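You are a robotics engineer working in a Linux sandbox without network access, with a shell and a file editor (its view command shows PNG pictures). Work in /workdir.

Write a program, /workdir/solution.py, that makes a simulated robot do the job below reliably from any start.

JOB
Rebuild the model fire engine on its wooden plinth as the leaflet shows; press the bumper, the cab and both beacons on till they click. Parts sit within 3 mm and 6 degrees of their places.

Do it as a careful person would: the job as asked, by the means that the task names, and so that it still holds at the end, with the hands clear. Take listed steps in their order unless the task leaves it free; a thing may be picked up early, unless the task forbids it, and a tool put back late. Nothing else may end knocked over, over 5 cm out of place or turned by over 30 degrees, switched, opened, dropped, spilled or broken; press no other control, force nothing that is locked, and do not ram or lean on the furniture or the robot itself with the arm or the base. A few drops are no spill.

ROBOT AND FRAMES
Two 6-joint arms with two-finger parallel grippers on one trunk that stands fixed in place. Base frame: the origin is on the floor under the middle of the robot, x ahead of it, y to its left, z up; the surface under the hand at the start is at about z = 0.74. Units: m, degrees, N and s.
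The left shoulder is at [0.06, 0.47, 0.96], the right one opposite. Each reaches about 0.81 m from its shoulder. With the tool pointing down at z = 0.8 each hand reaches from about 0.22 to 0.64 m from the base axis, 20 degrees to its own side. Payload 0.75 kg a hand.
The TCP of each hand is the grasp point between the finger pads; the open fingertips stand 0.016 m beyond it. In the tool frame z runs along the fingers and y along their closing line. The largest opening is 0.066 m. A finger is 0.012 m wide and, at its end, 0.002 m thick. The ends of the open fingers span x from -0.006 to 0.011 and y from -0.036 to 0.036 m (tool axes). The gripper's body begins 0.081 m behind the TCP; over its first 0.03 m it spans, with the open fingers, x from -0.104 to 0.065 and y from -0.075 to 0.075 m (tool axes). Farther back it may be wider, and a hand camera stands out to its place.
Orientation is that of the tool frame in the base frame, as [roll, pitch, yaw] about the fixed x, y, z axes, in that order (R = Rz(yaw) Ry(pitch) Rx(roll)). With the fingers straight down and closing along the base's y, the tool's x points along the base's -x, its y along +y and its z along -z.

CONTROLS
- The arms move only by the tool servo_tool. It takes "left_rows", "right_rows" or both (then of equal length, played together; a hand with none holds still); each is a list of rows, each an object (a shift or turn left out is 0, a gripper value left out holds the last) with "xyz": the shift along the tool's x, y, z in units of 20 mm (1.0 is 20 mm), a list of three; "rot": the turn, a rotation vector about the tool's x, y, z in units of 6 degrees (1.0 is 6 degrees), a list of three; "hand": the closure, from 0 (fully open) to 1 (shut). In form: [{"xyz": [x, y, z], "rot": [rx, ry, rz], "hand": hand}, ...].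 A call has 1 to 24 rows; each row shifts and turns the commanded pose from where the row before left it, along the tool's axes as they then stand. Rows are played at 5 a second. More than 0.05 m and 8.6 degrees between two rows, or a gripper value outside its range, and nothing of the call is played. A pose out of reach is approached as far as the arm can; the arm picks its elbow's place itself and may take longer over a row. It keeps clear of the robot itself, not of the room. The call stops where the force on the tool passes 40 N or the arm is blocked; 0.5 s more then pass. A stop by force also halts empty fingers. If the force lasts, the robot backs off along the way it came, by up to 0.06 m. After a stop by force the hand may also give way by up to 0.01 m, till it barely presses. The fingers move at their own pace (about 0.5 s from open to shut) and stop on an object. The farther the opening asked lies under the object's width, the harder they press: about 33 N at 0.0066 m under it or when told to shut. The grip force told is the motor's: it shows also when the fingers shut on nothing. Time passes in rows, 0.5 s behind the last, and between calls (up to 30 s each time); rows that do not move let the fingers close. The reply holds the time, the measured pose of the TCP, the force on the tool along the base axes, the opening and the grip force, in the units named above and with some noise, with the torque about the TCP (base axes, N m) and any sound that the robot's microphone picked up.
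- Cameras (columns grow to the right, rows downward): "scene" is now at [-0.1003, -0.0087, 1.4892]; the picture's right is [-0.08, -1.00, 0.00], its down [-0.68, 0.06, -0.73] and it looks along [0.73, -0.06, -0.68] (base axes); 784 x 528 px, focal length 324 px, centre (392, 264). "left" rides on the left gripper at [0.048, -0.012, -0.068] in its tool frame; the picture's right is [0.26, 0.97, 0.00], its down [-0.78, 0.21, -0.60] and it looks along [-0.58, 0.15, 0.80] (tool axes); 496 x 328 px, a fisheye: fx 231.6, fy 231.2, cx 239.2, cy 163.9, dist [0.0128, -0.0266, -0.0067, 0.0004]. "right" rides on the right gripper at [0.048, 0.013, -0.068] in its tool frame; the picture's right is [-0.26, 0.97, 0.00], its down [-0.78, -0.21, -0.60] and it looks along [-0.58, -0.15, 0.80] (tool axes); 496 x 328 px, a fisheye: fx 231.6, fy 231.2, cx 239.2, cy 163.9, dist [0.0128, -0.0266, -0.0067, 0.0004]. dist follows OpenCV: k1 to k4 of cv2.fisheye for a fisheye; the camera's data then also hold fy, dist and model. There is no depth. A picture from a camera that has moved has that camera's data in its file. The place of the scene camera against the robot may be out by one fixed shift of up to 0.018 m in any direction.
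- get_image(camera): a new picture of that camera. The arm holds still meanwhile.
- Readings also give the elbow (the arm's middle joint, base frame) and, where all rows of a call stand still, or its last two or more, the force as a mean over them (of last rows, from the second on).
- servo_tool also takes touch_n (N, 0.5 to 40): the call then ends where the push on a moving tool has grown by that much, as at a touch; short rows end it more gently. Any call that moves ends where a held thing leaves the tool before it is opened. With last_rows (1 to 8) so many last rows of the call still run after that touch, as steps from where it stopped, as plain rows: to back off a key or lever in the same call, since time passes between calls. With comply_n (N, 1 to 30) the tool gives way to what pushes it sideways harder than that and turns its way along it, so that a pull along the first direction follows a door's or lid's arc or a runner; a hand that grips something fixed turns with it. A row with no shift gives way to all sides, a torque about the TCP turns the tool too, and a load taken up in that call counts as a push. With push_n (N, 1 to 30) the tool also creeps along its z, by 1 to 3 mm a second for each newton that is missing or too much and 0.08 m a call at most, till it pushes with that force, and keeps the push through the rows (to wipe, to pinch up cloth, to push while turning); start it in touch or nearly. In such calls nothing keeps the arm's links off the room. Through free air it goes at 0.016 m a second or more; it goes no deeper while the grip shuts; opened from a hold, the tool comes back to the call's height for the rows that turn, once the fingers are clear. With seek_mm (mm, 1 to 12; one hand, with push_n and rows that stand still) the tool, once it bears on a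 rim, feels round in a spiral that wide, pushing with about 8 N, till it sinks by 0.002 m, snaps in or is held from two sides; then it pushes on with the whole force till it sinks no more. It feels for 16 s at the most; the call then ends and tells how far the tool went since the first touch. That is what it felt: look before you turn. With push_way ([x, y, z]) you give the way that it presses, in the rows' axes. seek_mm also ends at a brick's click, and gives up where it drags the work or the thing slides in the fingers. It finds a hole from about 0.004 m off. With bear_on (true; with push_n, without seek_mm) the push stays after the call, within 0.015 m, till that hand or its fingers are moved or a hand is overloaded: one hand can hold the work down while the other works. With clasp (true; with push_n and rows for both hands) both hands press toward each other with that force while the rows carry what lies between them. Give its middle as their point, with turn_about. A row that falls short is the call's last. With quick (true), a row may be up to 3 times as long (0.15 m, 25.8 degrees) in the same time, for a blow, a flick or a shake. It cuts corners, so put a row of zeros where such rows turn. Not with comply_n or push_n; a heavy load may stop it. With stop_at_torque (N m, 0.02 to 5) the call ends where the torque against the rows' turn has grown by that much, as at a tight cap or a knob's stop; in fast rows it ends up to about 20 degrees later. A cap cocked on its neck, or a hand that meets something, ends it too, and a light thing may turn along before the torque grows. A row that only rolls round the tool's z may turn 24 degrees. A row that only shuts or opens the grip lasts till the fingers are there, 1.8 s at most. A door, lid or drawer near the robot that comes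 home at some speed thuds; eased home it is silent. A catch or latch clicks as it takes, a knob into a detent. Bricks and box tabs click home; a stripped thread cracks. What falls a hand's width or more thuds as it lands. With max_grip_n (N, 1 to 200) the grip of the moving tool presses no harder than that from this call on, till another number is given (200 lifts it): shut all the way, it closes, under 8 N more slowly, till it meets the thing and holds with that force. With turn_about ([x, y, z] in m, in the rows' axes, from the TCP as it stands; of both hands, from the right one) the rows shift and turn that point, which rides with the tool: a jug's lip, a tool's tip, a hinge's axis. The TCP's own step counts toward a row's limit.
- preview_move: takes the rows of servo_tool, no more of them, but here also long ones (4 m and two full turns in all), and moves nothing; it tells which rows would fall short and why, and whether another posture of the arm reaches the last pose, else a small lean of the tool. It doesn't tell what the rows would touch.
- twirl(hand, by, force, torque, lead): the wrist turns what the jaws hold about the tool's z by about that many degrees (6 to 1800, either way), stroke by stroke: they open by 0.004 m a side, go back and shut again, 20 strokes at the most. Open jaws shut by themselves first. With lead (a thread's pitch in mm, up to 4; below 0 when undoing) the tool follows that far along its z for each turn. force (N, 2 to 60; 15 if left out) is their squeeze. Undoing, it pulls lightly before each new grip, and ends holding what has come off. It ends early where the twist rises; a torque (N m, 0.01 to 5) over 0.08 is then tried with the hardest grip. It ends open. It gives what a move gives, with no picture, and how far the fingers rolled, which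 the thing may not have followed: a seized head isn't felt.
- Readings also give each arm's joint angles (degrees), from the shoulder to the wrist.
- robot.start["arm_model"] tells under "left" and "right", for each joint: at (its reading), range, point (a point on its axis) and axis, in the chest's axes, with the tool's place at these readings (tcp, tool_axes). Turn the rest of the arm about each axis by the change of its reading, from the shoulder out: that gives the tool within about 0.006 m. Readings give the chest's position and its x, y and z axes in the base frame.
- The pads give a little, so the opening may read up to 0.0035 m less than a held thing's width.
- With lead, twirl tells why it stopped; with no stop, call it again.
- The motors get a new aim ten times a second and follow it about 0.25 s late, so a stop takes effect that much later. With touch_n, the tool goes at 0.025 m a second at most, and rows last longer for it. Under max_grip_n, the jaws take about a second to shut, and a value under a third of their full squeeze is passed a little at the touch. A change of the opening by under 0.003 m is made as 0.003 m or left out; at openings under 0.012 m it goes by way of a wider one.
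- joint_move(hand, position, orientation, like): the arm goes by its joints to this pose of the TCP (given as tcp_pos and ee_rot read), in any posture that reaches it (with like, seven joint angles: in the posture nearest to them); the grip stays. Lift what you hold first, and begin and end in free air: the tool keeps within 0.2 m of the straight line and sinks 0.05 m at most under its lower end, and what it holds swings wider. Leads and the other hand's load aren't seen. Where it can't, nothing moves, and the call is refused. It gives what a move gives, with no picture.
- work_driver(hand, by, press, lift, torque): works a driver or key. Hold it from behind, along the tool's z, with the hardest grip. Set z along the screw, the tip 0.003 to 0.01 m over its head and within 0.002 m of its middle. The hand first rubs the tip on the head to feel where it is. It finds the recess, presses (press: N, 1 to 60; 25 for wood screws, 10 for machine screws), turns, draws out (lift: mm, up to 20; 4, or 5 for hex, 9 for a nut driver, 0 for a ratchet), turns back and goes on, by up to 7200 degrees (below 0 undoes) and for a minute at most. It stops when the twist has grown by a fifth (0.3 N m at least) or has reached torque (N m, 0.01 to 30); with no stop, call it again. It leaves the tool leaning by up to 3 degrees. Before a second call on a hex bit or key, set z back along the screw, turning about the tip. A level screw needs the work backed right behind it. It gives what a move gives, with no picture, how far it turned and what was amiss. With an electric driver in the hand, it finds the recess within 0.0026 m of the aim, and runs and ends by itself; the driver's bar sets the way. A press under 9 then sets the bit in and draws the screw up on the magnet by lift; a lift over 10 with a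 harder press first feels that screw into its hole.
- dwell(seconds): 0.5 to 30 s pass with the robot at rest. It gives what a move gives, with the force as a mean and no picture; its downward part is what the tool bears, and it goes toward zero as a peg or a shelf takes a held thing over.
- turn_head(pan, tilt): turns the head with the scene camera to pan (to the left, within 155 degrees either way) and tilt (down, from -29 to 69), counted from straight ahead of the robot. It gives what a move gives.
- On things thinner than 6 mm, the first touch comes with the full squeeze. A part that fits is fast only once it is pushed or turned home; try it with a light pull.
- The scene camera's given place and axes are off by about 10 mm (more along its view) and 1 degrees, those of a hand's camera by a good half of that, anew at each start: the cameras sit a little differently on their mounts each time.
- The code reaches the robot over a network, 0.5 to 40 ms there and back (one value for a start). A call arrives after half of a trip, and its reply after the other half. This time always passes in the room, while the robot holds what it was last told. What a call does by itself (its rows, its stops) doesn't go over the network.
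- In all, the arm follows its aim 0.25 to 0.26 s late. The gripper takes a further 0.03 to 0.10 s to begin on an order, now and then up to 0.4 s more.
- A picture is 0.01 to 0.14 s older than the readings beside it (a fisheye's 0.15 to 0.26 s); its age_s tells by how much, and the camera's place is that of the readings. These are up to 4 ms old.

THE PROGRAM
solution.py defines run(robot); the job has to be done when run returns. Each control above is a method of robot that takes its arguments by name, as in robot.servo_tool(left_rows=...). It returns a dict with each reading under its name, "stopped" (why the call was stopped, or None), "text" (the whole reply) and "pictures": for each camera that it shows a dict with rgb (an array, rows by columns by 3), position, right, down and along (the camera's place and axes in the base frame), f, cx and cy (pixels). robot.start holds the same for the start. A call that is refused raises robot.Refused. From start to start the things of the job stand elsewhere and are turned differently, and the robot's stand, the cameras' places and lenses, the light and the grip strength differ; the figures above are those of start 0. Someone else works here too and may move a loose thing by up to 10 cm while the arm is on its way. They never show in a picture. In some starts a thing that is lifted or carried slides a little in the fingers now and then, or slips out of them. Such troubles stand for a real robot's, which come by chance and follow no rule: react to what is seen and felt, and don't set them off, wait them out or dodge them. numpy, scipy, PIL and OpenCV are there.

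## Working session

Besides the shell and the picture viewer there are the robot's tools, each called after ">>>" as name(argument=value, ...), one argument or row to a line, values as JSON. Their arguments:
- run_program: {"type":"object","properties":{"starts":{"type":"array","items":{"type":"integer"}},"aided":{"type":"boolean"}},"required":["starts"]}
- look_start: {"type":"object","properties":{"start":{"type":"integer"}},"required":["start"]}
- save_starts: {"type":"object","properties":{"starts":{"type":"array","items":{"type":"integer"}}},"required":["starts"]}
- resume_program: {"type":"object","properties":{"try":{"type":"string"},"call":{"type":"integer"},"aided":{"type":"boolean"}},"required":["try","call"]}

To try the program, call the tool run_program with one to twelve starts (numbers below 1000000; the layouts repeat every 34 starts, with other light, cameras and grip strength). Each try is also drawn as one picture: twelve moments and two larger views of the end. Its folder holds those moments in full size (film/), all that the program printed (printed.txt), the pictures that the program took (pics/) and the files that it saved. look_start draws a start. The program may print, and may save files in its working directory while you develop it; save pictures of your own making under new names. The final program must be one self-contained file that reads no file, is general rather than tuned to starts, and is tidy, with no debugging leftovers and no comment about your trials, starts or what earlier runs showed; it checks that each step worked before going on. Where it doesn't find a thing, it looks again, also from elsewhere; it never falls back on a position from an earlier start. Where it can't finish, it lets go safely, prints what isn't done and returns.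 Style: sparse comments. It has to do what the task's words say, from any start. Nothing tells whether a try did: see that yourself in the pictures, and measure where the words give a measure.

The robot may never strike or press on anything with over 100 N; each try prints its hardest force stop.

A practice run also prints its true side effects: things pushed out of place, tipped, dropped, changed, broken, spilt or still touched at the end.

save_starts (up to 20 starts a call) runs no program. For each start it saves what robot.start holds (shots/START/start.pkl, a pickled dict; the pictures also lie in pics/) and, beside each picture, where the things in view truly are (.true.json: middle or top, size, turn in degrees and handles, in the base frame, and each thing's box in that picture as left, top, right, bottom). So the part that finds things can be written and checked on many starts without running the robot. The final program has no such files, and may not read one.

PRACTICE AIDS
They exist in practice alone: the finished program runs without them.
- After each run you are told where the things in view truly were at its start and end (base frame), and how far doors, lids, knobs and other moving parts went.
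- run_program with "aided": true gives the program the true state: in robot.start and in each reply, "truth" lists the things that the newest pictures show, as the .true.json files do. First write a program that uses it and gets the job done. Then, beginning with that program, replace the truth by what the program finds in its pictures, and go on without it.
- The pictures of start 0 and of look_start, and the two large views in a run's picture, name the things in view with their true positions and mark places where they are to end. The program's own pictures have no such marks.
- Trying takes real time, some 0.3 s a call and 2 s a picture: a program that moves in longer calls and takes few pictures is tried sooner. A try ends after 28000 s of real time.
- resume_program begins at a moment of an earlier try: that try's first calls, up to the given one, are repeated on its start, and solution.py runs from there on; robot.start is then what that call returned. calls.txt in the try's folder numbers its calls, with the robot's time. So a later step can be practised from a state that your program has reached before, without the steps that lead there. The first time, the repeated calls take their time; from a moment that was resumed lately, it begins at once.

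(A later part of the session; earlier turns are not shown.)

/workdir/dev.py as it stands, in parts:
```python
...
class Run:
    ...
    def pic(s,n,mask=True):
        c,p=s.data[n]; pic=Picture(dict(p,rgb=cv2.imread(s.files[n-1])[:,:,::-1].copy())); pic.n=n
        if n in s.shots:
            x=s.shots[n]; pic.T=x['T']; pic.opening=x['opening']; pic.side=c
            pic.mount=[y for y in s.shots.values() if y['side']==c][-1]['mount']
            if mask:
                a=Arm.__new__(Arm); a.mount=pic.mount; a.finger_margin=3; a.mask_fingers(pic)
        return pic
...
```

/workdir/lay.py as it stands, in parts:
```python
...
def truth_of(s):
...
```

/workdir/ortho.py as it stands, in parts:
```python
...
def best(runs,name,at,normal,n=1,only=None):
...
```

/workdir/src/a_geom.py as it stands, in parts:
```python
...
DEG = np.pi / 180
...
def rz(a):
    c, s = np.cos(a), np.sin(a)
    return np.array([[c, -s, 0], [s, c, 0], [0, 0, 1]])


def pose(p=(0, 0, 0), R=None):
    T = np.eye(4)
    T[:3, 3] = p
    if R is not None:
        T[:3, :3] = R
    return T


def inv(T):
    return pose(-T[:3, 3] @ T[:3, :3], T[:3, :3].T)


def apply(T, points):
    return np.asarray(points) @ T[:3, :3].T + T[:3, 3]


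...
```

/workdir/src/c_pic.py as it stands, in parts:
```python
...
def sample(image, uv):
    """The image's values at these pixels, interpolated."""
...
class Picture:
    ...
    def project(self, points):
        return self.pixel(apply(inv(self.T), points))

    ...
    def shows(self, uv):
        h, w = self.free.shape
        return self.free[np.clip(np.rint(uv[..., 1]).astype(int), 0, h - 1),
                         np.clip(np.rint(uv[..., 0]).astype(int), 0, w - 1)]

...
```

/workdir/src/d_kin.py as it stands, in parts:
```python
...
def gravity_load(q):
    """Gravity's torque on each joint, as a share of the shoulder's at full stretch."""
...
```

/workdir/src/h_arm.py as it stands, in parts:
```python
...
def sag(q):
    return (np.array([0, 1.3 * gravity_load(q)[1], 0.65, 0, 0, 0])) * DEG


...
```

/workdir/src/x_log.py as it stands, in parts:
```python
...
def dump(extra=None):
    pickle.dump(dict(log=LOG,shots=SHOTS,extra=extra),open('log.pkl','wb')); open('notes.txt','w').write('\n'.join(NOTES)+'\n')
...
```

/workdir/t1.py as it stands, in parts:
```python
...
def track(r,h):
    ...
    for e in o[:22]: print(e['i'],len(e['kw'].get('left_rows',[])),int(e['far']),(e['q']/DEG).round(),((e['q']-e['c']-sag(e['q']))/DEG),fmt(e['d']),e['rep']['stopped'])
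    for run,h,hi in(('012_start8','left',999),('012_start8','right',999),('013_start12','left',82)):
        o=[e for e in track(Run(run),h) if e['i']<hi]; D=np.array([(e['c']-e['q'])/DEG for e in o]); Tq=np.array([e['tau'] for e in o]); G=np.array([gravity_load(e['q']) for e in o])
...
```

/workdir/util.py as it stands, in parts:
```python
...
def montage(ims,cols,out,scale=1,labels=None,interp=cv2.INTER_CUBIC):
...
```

View /workdir/v/a.png

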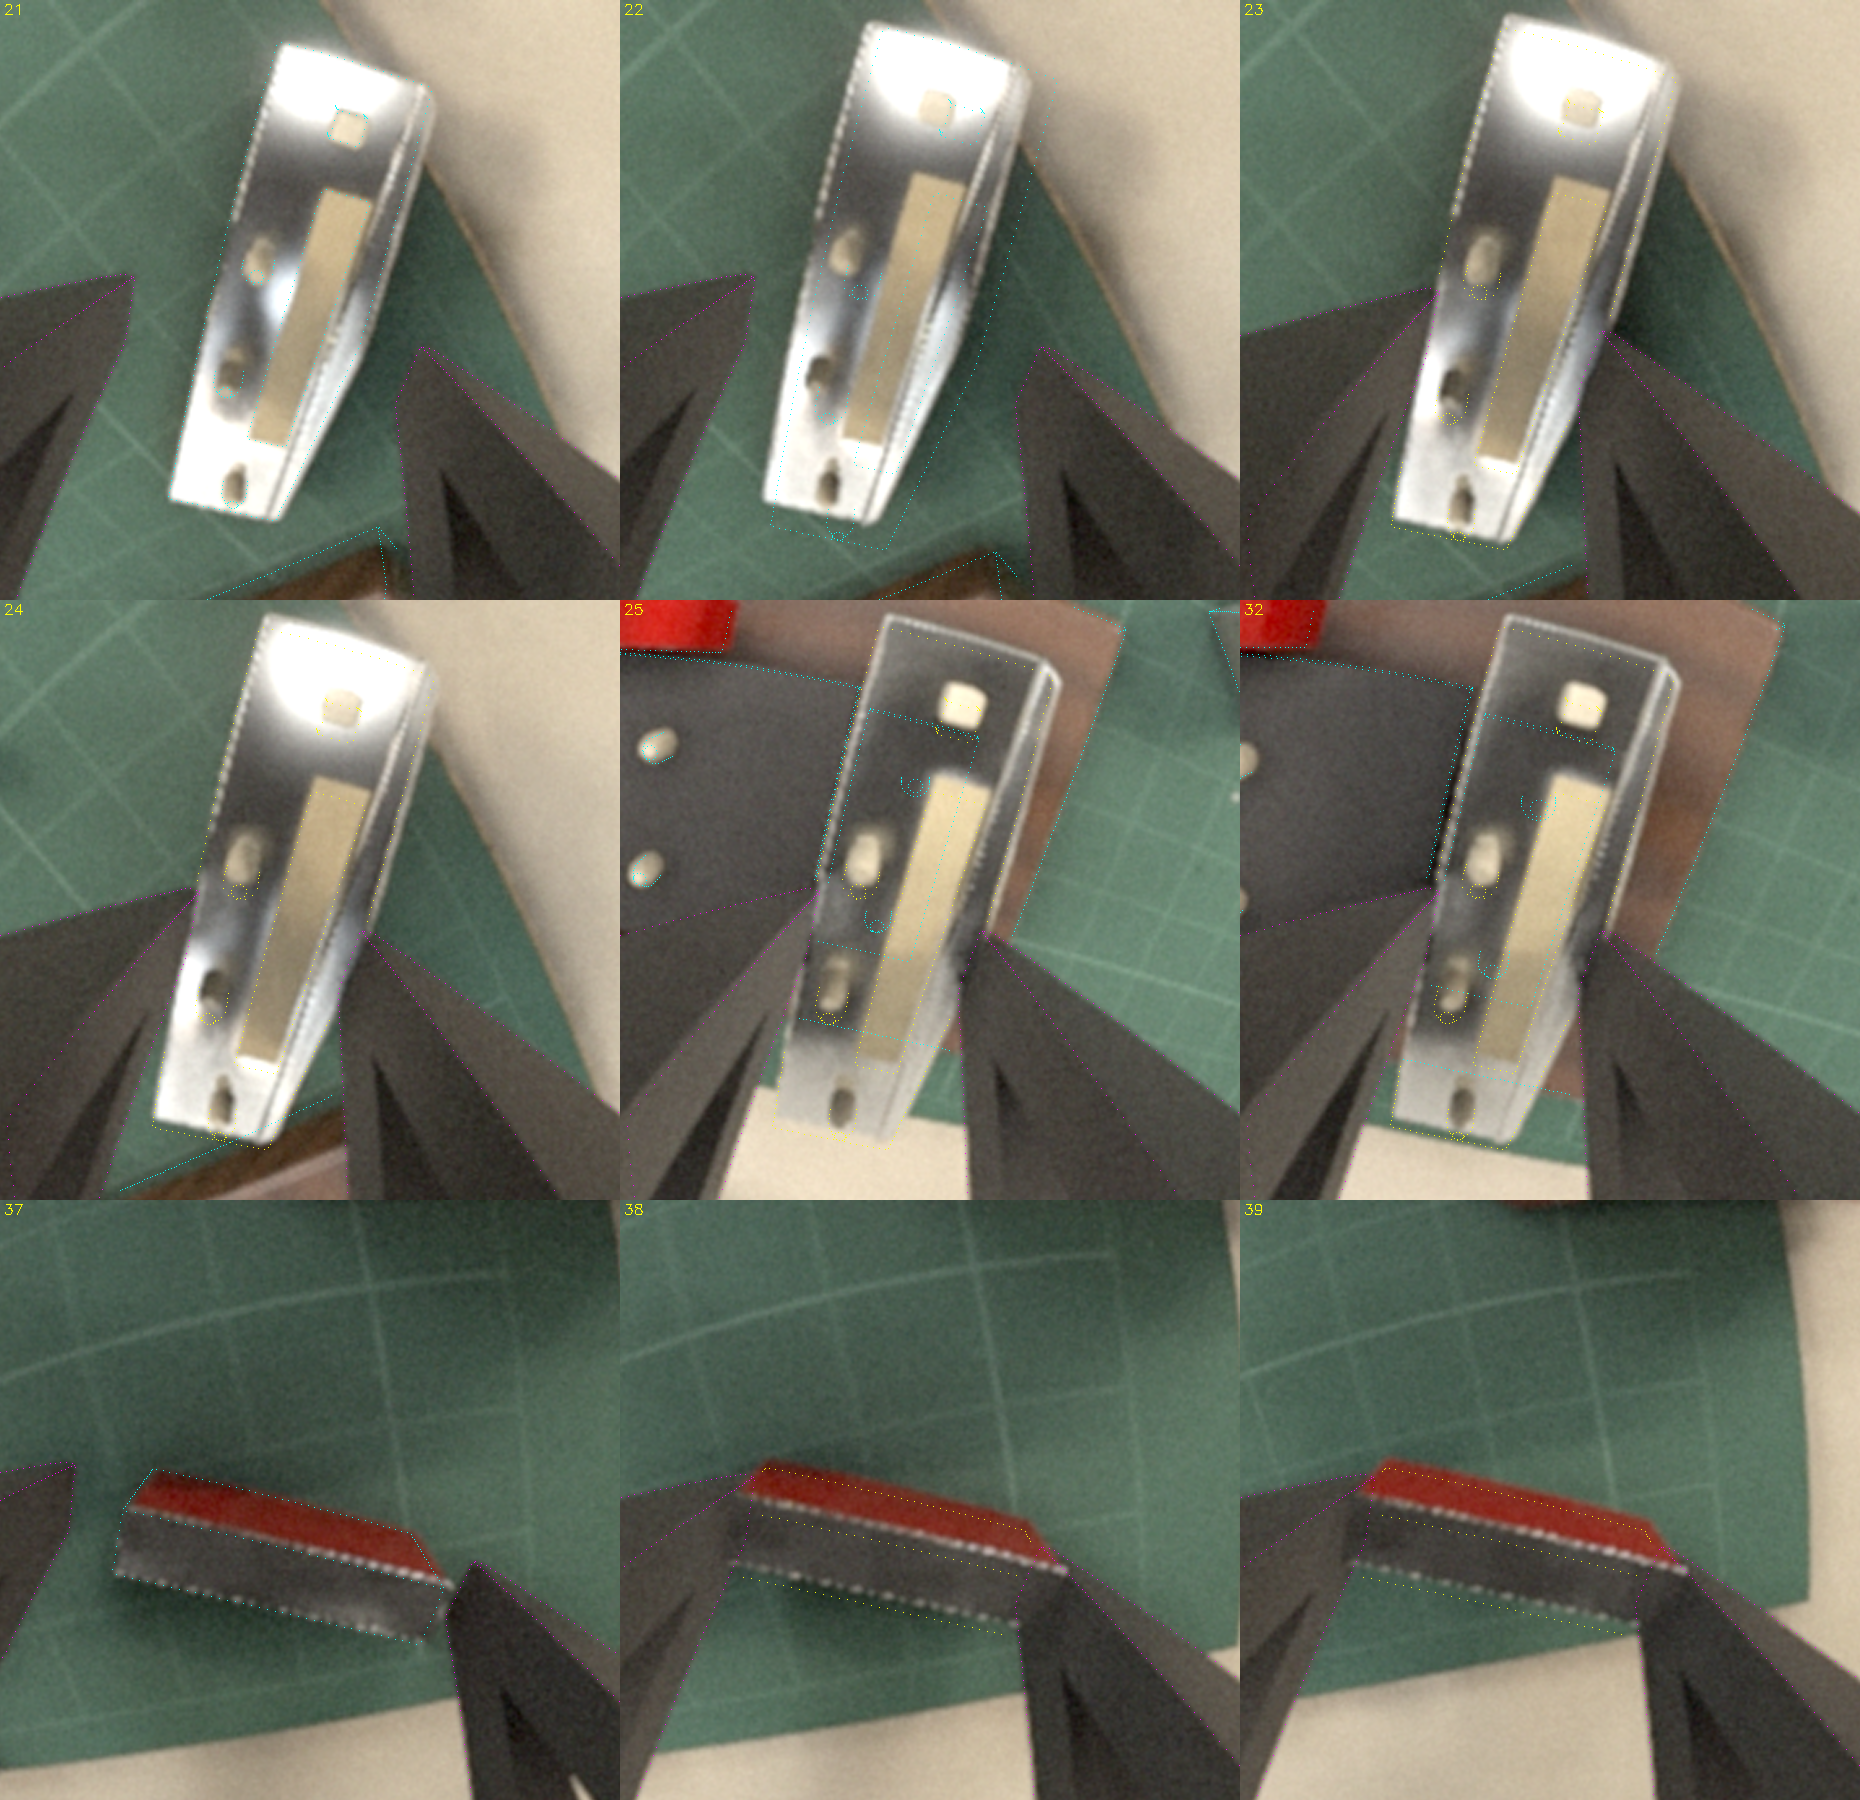

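```bash
cd /workdir; cat > t4.py <<'E'
from t1 import *
for run,h in(('014_start18','left'),('014_start18','right'),('014_start12','left'),('014_start12','right')):
    o=track(Run(run),h); 
    good=[];ok=True
    for e in o:
        if 'push_n' in e['kw']: ok=bool(e['rep']['stopped'])
        elif 'position' in e['kw']: ok=True
        if ok and 'push_n' not in e['kw']: good.append(e)
    o=good
    D=np.array([(e['c']-e['q'])/DEG for e in o]); Tq=np.array([e['tau'] for e in o]); G=np.array([gravity_load(e['q']) for e in o])
    for j in range(6):
        A=np.c_[D[:,j],G[:,j],np.ones(len(D))]; x=np.linalg.lstsq(A,Tq[:,j],rcond=None)[0]; print(run,h,j,len(o),x.round(3),(A@x-Tq[:,j]).std().round(2),Tq[:,j].std().round(2),'d',D[:,j].mean().round(2),D[:,j].std().round(2))
o=track(Run('014_start18'),'left')
for e in o:
    if 88<=e['i']<=96 or 412<=e['i']<=420: print(e['i'],(e['q']/DEG).round(2),((e['c']-e['q'])/DEG),e['tau'],e['rep']['left_force'])
E
python3 t4.py
```

```text
014_start18 left 0 407 [-0.95  0.    0.02] 0.52 0.58 d 0.03 0.27
014_start18 left 1 407 [-2.52 -4.12  0.72] 2.37 3.56 d -0.78 1.05
014_start18 left 2 407 [-2.71 -8.32  1.91] 2.66 3.12 d -0.32 0.59
014_start18 left 3 407 [-0.4  -3.76 -0.04] 0.19 0.21 d -0.02 0.22
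014_start18 left 4 407 [ -0.05 -21.19   0.08] 2.05 2.07 d -0.06 0.4
014_start18 left 5 407 [-0.1  0.  -0. ] 0.05 0.06 d -0.03 0.39
014_start18 right 0 300 [-0.46  0.   -0.1 ] 0.46 0.47 d -0.11 0.22
014_start18 right 1 300 [-1.07  0.43 -1.14] 1.65 1.87 d -0.88 0.81
014_start18 right 2 300 [-3.1  -9.71  2.03] 2.62 3.08 d -0.62 0.55
014_start18 right 3 300 [ 0.05 -0.21 -0.01] 0.15 0.15 d 0.09 0.13
014_start18 right 4 300 [ -0.07 -15.71  -0.01] 2.16 2.17 d 0.03 0.34
014_start18 right 5 300 [-0.05  0.    0.  ] 0.04 0.04 d -0.02 0.22
014_start12 left 0 324 [-1.    0.   -0.02] 0.45 0.51 d -0.05 0.25
014_start12 left 1 324 [-2.46 -3.18  0.4 ] 2.37 3.28 d -0.74 0.92
014_start12 left 2 324 [-4.19 -1.72 -0.83] 2.32 3.08 d -0.33 0.48
014_start12 left 3 324 [-0.36 -4.07  0.01] 0.2 0.21 d 0.05 0.2
014_start12 left 4 324 [ 0.04 -6.24  0.23] 2.0 2.0 d -0.07 0.28
014_start12 left 5 324 [-0.04  0.    0.01] 0.05 0.05 d -0.04 0.21
014_start12 right 0 272 [-0.75  0.   -0.05] 0.66 0.69 d -0.04 0.24
014_start12 right 1 272 [-1.18  0.02 -0.92] 1.46 1.76 d -0.95 0.83
014_start12 right 2 272 [-2.86 -2.28 -0.7 ] 2.21 2.58 d -0.65 0.48
014_start12 right 3 272 [-0.03  3.27  0.01] 0.17 0.18 d 0.04 0.16
014_start12 right 4 272 [ 0.52 -3.21  0.1 ] 2.03 2.03 d 0.07 0.29
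014_start12 right 5 272 [-0.04  0.   -0.  ] 0.04 0.04 d 0.08 0.24
88 [-42.94  50.84  57.4    7.77  67.85 -48.57] [-0.16 -0.49 -0.77  0.21 -0.22  0.01] [0.81 1.01 4.19 0.17 3.52 0.06] [-11.6, 11.8, 3.0]
89 [-42.95  50.85  58.21   7.77  66.7  -48.79] [ 0.02 -0.42 -0.78  0.13  0.42 -0.24] [ 0.6  -0.75 -0.11  0.29  0.12  0.03] [-0.6, 2.0, 1.4]
90 [-42.94  50.88  58.     7.83  67.1  -48.88] [ 0.02 -0.27 -1.41  0.07  0.53  0.09] [ 0.37  1.08  3.4  -0.19  2.55 -0.06] [-9.8, 9.1, 1.5]
91 [-42.99  51.09  57.52   7.9   67.16 -48.83] [-0.11 -0.25 -1.08  0.06  0.21 -0.05] [0.84 1.33 4.6  0.05 3.45 0.01] [-13.3, 13.4, 2.2]
92 [-43.    51.15  57.47   7.89  67.29 -48.83] [ 0.05 -0.02 -0.78  0.14  0.13 -0.  ] [ 0.04 -2.   -1.58  0.15 -0.36  0.02] [2.4, -2.0, 3.2]
93 [-42.96  51.14  57.61   7.82  67.08 -48.79] [ 0.02 -0.   -0.33  0.2  -0.28 -0.05] [-0.58 -6.93 -4.71  0.01 -0.88 -0.04] [3.9, -4.9, 11.4]
94 [-42.96  51.14  57.61   7.82  67.08 -48.79] [ 0.05  0.12 -0.28  0.13 -0.46 -0.  ] [-0.17 -6.38 -2.87  0.09  0.56  0.03] [-1.0, 0.4, 12.4]
95 [-42.95  51.17  57.58   7.82  67.08 -48.78] [ 0.05  0.22 -0.2   0.13 -0.65 -0.01] [-0.28 -7.49 -3.3   0.05  0.7  -0.03] [-1.7, 0.6, 14.6]
96 [-42.95  51.17  57.58   7.82  67.08 -48.78] [ 0.05  0.35 -0.15  0.13 -0.82 -0.  ] [ 0.06 -7.94 -3.27  0.21  0.93  0.01] [-2.2, 1.9, 15.7]
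412 [-41.92  53.83  44.48  -8.9   71.79  47.  ] [ 0.72  1.3   0.84  0.19  0.57 -1.49] [ -0.75 -10.62  -6.54  -0.45  -1.67   0.23] [1.1, -2.6, 15.9]
413 [-41.92  53.81  44.52  -8.9   71.77  47.01] [ 0.77  1.49  0.77  0.19  0.53 -1.01] [ -0.52 -12.03  -8.26  -0.46  -2.71   0.22] [5.4, -6.3, 17.4]
414 [-41.9   53.37  45.55  -9.07  70.89  47.07] [ 0.75  2.12 -0.65  0.36  1.38 -1.06] [ -0.92 -11.94  -7.83  -0.58  -2.21   0.1 ] [3.6, -5.7, 17.9]
415 [-41.89  53.81  44.64  -9.06  71.66  47.11] [ 0.49  1.63  0.32  0.73  0.41 -1.04] [-0.82 -9.26 -2.86 -0.47  1.5   0.05] [-10.9, 8.7, 16.6]
416 [-41.93  53.77  44.85  -9.01  71.44  46.78] [ 0.36  1.76  0.84  0.66  0.01 -0.68] [ -0.11 -14.2   -8.63  -0.51  -1.71   0.04] [3.6, -3.8, 22.5]
417 [-41.92  53.87  44.64  -9.06  71.6   46.69] [ 0.8   1.76  1.17  0.24 -0.35 -0.91] [ -0.93 -12.03  -4.27  -0.54   1.71   0.08] [-10.3, 8.1, 21.9]
418 [-41.93  53.79  44.8   -9.02  71.5   46.49] [ 0.83  1.92  1.14  0.15 -0.45 -0.3 ] [ -1.06 -12.82  -4.81  -0.55   1.64   0.14] [-9.6, 7.3, 23.3]
419 [-41.96  53.81  44.82  -9.    71.44  46.36] [ 0.84  1.99  1.23  0.17 -0.59 -0.13] [ -0.68 -13.48  -5.42  -0.53   1.33   0.01] [-8.2, 6.5, 24.2]
420 [-41.99  53.81  44.87  -9.06  71.3   46.26] [ 0.85  2.07  1.3   0.24 -0.65  0.01] [ -0.46 -15.42  -8.18  -0.58  -0.57   0.02] [-1.1, 0.0, 25.7]
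```

```bash
cd /workdir; cat > t4.py <<'E'
from t1 import *
r=Run('014_start18'); o=track(r,'left')
for e in o:
    if 275<=e['i']<=299: print(e['i'],len(e['kw'].get('left_rows',[])),(e['q']/DEG).round(2),((e['c']-e['q']+sag(e['q']))/DEG),e['rep']['left_force'],e['rep']['left_gripper_width'])
r=Run('014_start12')
for i in range(56,66):
    n,kw,rep=r.log[i]; print(i+1,n,len(kw.get('left_rows',[])),rep.get('time'),rep.get('left_tcp_pos'),[(p['age_s'],p['position']) for p in (rep.get('pictures') or {}).values()])
E
python3 t4.py; sed -n 55,66p runs/014_start12/calls.txt | cut -c1-150
```

```text
275 2 [-44.08  52.1   49.36  15.42  71.93 112.82] [-0.19 -0.94  0.21  0.27 -0.09 -0.24] [3.4, -2.1, -5.6] 0.066
276 24 [-38.03  25.3   98.   -10.13  57.21   5.5 ] [ 0.21 -0.89  0.79 -0.2  -0.34 -0.32] [10.7, -9.1, -4.1] 0.066
277 20 [-32.55  13.47 126.32 -29.02  46.68 -67.82] [-0.22  0.38  1.14 -0.88 -0.7   0.54] [1.2, 1.0, 4.4] 0.066
279 2 [-32.55  13.55 126.31 -29.31  46.41 -67.49] [-0.22  0.31  1.14 -0.59 -0.44  0.21] [2.4, -1.1, 4.5] 0.0589
280 3 [-32.65  17.49 126.94 -31.93  42.36 -64.18] [-0.16  0.66  1.03 -0.76 -0.45  0.61] [2.1, 0.0, 5.6] 0.0589
281 1 [-32.76  17.99 126.95 -32.45  41.88 -63.9 ] [-0.17  0.86  1.06 -0.73 -0.58  0.98] [1.4, 0.5, 9.1] 0.0592
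282 1 [-32.32  18.12 127.11 -33.54  41.99 -63.11] [-0.21  0.91  1.06  0.17 -0.38  0.5 ] [0.0, 0.0, 10.7] 0.0589
283 1 [-32.55  18.07 127.32 -33.15  42.05 -63.27] [-0.63  0.35  1.3   0.48 -0.92  0.39] [6.0, -2.2, 8.8] 0.0589
284 1 [-32.75  17.9  127.74 -33.06  41.94 -63.34] [-0.57  1.08  1.17  0.63 -1.08  0.84] [2.7, 0.2, 18.1] 0.0592
285 1 [-33.    17.97 128.19 -32.88  41.96 -63.43] [-0.18  1.13  0.92  0.63 -1.31  1.18] [-1.5, 2.7, 22.0] 0.0601
286 1 [-33.55  18.17 128.43 -32.43  41.85 -63.49] [ 0.59  1.03  0.03 -0.07 -1.42  1.53] [-7.5, 4.7, 18.8] 0.0605
287 1 [-33.57  18.16 128.44 -32.34  41.75 -63.49] [ 0.94  1.11 -0.34 -0.25 -0.9   1.76] [-11.2, 5.8, 13.4] 0.0601
288 1 [-33.37  18.23 128.1  -32.52  41.71 -63.26] [ 1.01  0.48 -0.25 -0.32 -0.96  1.53] [-8.9, 4.4, 11.7] 0.0601
289 1 [-33.    17.86 127.79 -32.6   41.4  -63.29] [ 0.84  0.27 -0.04  0.06 -0.69  1.56] [-3.2, -1.2, 3.7] 0.0592
290 1 [-32.91  17.92 127.8  -32.99  41.32 -62.78] [ 0.78  1.38  0.84  0.37 -0.92  1.05] [-3.1, -1.5, 17.0] 0.0595
292 1 [-32.11  19.39 128.33 -33.36  40.07 -61.15] [ 0.1   0.94  0.51 -0.29 -0.36  0.03] [1.2, -1.4, 5.1] 0.0589
293 1 [-32.58  20.11 128.11 -33.66  39.96 -61.55] [-0.07  0.59  0.03 -0.48 -0.08  0.32] [-3.9, 4.6, 4.6] 0.0589
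294 1 [-32.65  20.16 128.35 -34.38  39.54 -60.96] [-0.19 -0.68  0.54 -0.1  -0.02 -0.03] [7.3, -3.0, -7.1] 0.0589
295 1 [-32.72  19.93 128.26 -34.26  39.7  -61.22] [ 0.09 -0.58 -0.07 -0.14  0.23  0.2 ] [-0.8, -1.0, -9.6] 0.0589
296 1 [-32.67  19.95 128.04 -34.18  39.98 -61.11] [ 0.   -0.64  0.11 -0.09  0.22  0.35] [-0.7, -0.4, -8.7] 0.0589
297 1 [-32.73  19.71 128.17 -33.91  40.1  -61.43] [-0.19 -0.51  0.76 -0.29 -0.17  0.31] [5.7, -4.4, -8.1] 0.0589
298 1 [-32.73  19.65 128.27 -33.95  39.98 -60.54] [-0.3   0.75  0.31  0.02  0.06 -0.4 ] [-1.9, 1.5, 1.9] 0.0589
299 1 [-32.85  19.84 128.   -33.56  40.28 -61.36] [-0.28  0.63  0.34 -0.41 -0.35  0.27] [-6.2, 4.7, 2.3] 0.0589
57 servo_tool 1 91.2 [0.5613, 0.2144, 0.7816] []
58 servo_tool 1 91.9 [0.561, 0.2126, 0.7827] []
59 get_image 0 None None [(0.259, array([0.59, 0.26, 0.85]))]
60 servo_tool 1 92.7 [0.5638, 0.2106, 0.7817] []
61 servo_tool 1 93.4 [0.5614, 0.2105, 0.7741] []
62 get_image 0 None None [(0.252, array([0.59, 0.26, 0.84]))]
63 servo_tool 2 95.0 [0.5613, 0.2106, 0.7743] []
64 get_image 0 None None [(0.236, array([0.59, 0.26, 0.84]))]
65 servo_tool 4 96.5 [0.5584, 0.212, 0.7964] []
66 get_image 0 None None [(0.249, array([0.59, 0.26, 0.86]))]
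55 89.7 s servo_tool
56 90.4 s servo_tool
57 91.2 s servo_tool
58 91.9 s servo_tool
59 91.9 s get_image
60 92.7 s servo_tool
61 93.4 s servo_tool
62 93.4 s get_image
63 95.0 s servo_tool
64 95.0 s get_image
65 96.5 s servo_tool
66 96.5 s get_image
```

```bash
cd /workdir
cat plot.py | head -30; cat > t5.py <<'E'
from t1 import *
import plot
rows=[]
for run in('012_start8','012_start18','014_start18','014_start12'):
  r=Run(run)
  for h in('left','right'):
    o=track(r,h); ok=True
    for a,b in zip(o,o[1:]):
        if 'push_n' in b['kw']: ok=bool(b['rep']['stopped']); continue
        if 'position' in b['kw']: ok=True; continue
        if not ok or b['far']>600: continue
        n=len(b['kw'][h+'_rows']); 
        if n>=24 or abs(b['rep'][h+'_force'][2])>7: continue
        rows.append((run+h,n,b['q'],b['q']-a['q'],b['c']-b['q'],gravity_load(b['q']),b['c']-a['c']))
pickle.dump(rows,open('v/fr.pkl','wb'))
tags=np.array([r[0] for r in rows]); n=np.array([r[1] for r in rows]); Q,DQ,E,G,DC=(np.array([r[k] for r in rows]) for k in(2,3,4,5,6)); DQ/=DEG;E/=DEG
W=np.full((1000,1800,3),255,np.uint8)
for j in range(6):
    x0,y0=(j%3)*600,(j//3)*500
    X=G[:,j] if j in(1,2,3,4) else DQ[:,j].clip(-3,3); lo,hi=X.min(),X.max()
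    for v in np.arange(-2,2.1,.5): cv2.line(W,(x0+30,int(y0+250-v*110)),(x0+590,int(y0+250-v*110)),(200,200,200) if v else (0,0,0),1); cv2.putText(W,'%.1f'%v,(x0,int(y0+250-v*110)),0,.4,(0,0,0))
    cv2.putText(W,'j%d x %.3f..%.3f'%(j,lo,hi),(x0+40,y0+15),0,.5,(0,0,0))
    for i in range(len(rows)):
        if abs(DQ[i,j])>.35 or (j==0 and abs(DQ[i,j])>.12): cv2.circle(W,(int(x0+35+550*(X[i]-lo)/(hi-lo)),int(y0+250-110*np.clip(E[i,j],-2.2,2.2))),3 if n[i]>1 else 2,(0,0,255) if DQ[i,j]>0 else (255,0,0),1 if n[i]>1 else -1)
cv2.imwrite('v/a.png',W)
E
python3 t5.py
```

```text
import numpy as np,cv2
def plot(series,title='',w=640,h=300,dots=False):
    im=np.full((h,w,3),255,np.uint8); X=np.concatenate([np.asarray(s[0],float) for s in series]); Y=np.concatenate([np.asarray(s[1],float) for s in series])
    x0,x1,y0,y1=X.min(),X.max(),Y.min(),Y.max(); x1+=1e-9; y1+=1e-9
    f=lambda x,y:(int(45+(x-x0)/(x1-x0)*(w-55)),int(h-20-(y-y0)/(y1-y0)*(h-40)))
    def ticks(a,b):
        st=10**np.floor(np.log10((b-a)/3)); st*=5 if (b-a)/st>18 else 2 if (b-a)/st>9 else 1
        return np.arange(np.ceil(a/st),b/st)*st
    for y in ticks(y0,y1): cv2.line(im,f(x0,y),f(x1,y),(225,225,225)); cv2.putText(im,'%g'%round(y,3),(2,f(x0,y)[1]+4),0,.4,(0,0,0))
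    for x in ticks(x0,x1): cv2.line(im,f(x,y0),f(x,y1),(225,225,225)); cv2.putText(im,'%g'%round(x,3),(f(x,y0)[0]-8,h-4),0,.4,(0,0,0))
    for s,c in zip(series,[(220,0,0),(0,0,220),(0,160,0),(200,120,0),(160,0,160),(0,160,160)]*3):
        P=[f(x,y) for x,y in zip(*s)]
        for a in P: cv2.circle(im,a,2,c,-1)
        if not dots:
            for a,b in zip(P,P[1:]): cv2.line(im,a,b,c)
    cv2.putText(im,title,(50,14),0,.5,(0,0,0)); return im
```

View /workdir/v/a.png

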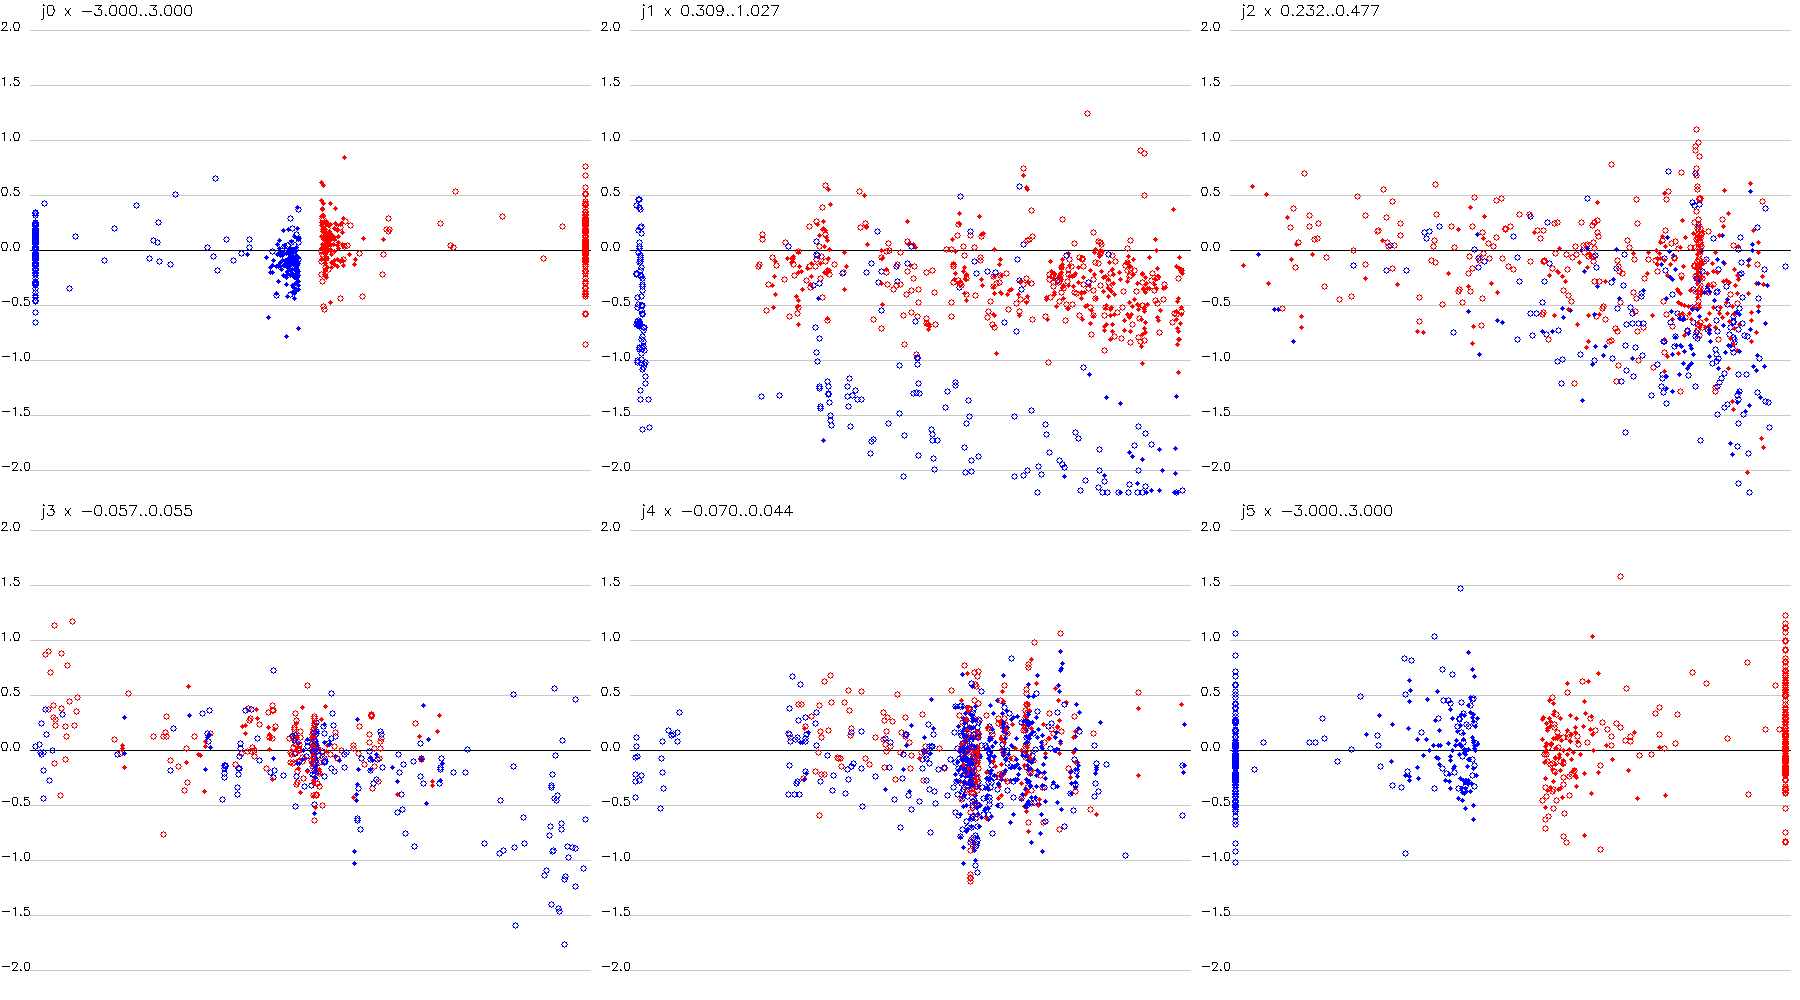

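```bash
cd /workdir; cat lay.py | head -30; cat > t6.py <<'E'
from dev import *
from lay import truth_of
r=Run('014_start12')
x,y=np.meshgrid(np.arange(400,-230,-2.),np.arange(560,-560,-2.),indexing='ij'); P=np.stack([x,y,0*x+5],2)
cnt=np.zeros(x.shape); best=np.full(x.shape,999.); col=np.zeros(x.shape+(3,))
for n in range(2,20):
    p=r.pic(n); uv=p.project(P); d=np.linalg.norm(P-p.T[:3,3],axis=2); ok=p.shows(uv)&(apply(inv(p.T),P)[...,2]>0)&(d<380)
    cnt+=ok; m=ok&(d<best); best[m]=d[m]; col[m]=sample(p.rgb,uv)[m]
    print(n,p.T[:3,3].round(),p.T[:3,2])
a=col.astype(np.uint8); b=cv2.applyColorMap((cnt.clip(0,6)*42).astype(np.uint8),cv2.COLORMAP_JET)[:,:,::-1].copy(); c=cv2.applyColorMap(((best-150).clip(0,255)).astype(np.uint8),cv2.COLORMAP_JET)[:,:,::-1].copy()
for s in range(34):
    T=truth_of(s)
    for k,v in T.items():
        q=v[:3,3] if isinstance(v,np.ndarray) else None
        if q is not None: cv2.circle(b,(int((560-q[1])/2),int((400-q[0])/2)),2,(0,0,0),-1)
o=r.pic(1,False).rgb.astype(np.uint8)
montage([a,b,c,o[60:375,110:670]],2,'v/a.png',1.5)
E
python3 t6.py
```

```text
from dev import *
def truth_of(s):
    out={}
    for c in ('scene','left','right'):
        for t in json.load(open('shots/%d/pics/000_%s.true.json'%(s,c)))['things']:
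            k=t['name']
            if 'beacon' in k:
                ks=[n for n in out if 'beacon' in n and np.hypot(*(np.array(out[n]['centre'])-t['centre'])[:2])<0.005]
                k=ks[0] if ks else 'amber beacon %d'%sum('beacon' in n for n in out)
            out[k]=t
    return out
if __name__=='__main__':
    names=set()
    for s in range(34):
        T=truth_of(s); names|=set(T)
        f=lambda n:[(np.round(np.array(t['centre'])*1000).astype(int).tolist(),t['yaw']) for k,t in T.items() if n in k]
        print(s,len(T),f('board'),f('chassis'),f('leaflet'))
    print(names)
2 [-168.  381.  194.] [ 0.22  0.24 -0.95]
3 [-13. 376. 208.] [ 0.18  0.23 -0.96]
4 [101. 342. 168.] [ 0.12  0.21 -0.97]
5 [ 39. 257. 226.] [ 0.22 -0.08 -0.97]
6 [-109.  215.  200.] [ 0.14 -0.11 -0.98]
7 [-111.  126.  195.] [ 0.28 -0.34 -0.9 ]
8 [ 12. 168. 236.] [ 0.4  -0.19 -0.9 ]
9 [-91. 360. 166.] [ 0.48 -0.21 -0.85]
10 [-92. 360. 165.] [ 0.47 -0.21 -0.86]
11 [-166. -364.  209.] [ 0.21 -0.17 -0.96]
12 [ -11. -380.  209.] [ 0.19 -0.23 -0.95]
13 [ 123. -340.  216.] [ 0.34 -0.15 -0.93]
14 [  40. -262.  227.] [ 0.22  0.06 -0.97]
15 [-109. -218.  199.] [ 0.15  0.12 -0.98]
16 [-111. -124.  195.] [ 0.28  0.34 -0.9 ]
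17 [  13. -168.  235.] [ 0.4   0.18 -0.9 ]
18 [ -90. -361.  165.] [ 0.48  0.2  -0.85]
19 [ -91. -360.  164.] [ 0.48  0.2  -0.86]
```

```bash
cd /workdir; cat >> lay.py <<'E'
NAMES={'bumper':'front bumper','headlight panel':'headlight panel','siren':'siren','bell':'brass bell','interior':'cab interior','cab':'fire engine cab','left beacon':'amber beacon 0','right beacon':'amber beacon 1','cradle':'boom cradle','engine cover':'engine cover','ladder':'yellow ladder','locker':'tool locker','turret':'boom turret','main boom':'main boom','basket boom':'basket boom','basket':'rescue basket','chassis':'fire engine chassis'}
def layout(s):
    T=truth_of(s); ch=T['fire engine chassis']; R=rz(((ch['yaw']+180)%180-90)*DEG); W=inv(pose(np.r_[ch['centre'][:2],.748]*1000-R@[72,0,0],R))
    return W,{n:W@pose([*np.array(T[k]['centre'][:2])*1000,T[k]['foot_top_z'][0]*1000],rz(T[k]['yaw']*DEG)) for n,k in NAMES.items() if k in T}
E
sed -i 's/from lay import truth_of/from lay import layout/; s/T=truth_of(s)/T=layout(s)[1]/; s/^    print(n,p.T.*$//' t6.py; python3 t6.py
```

```text
(no output)
```

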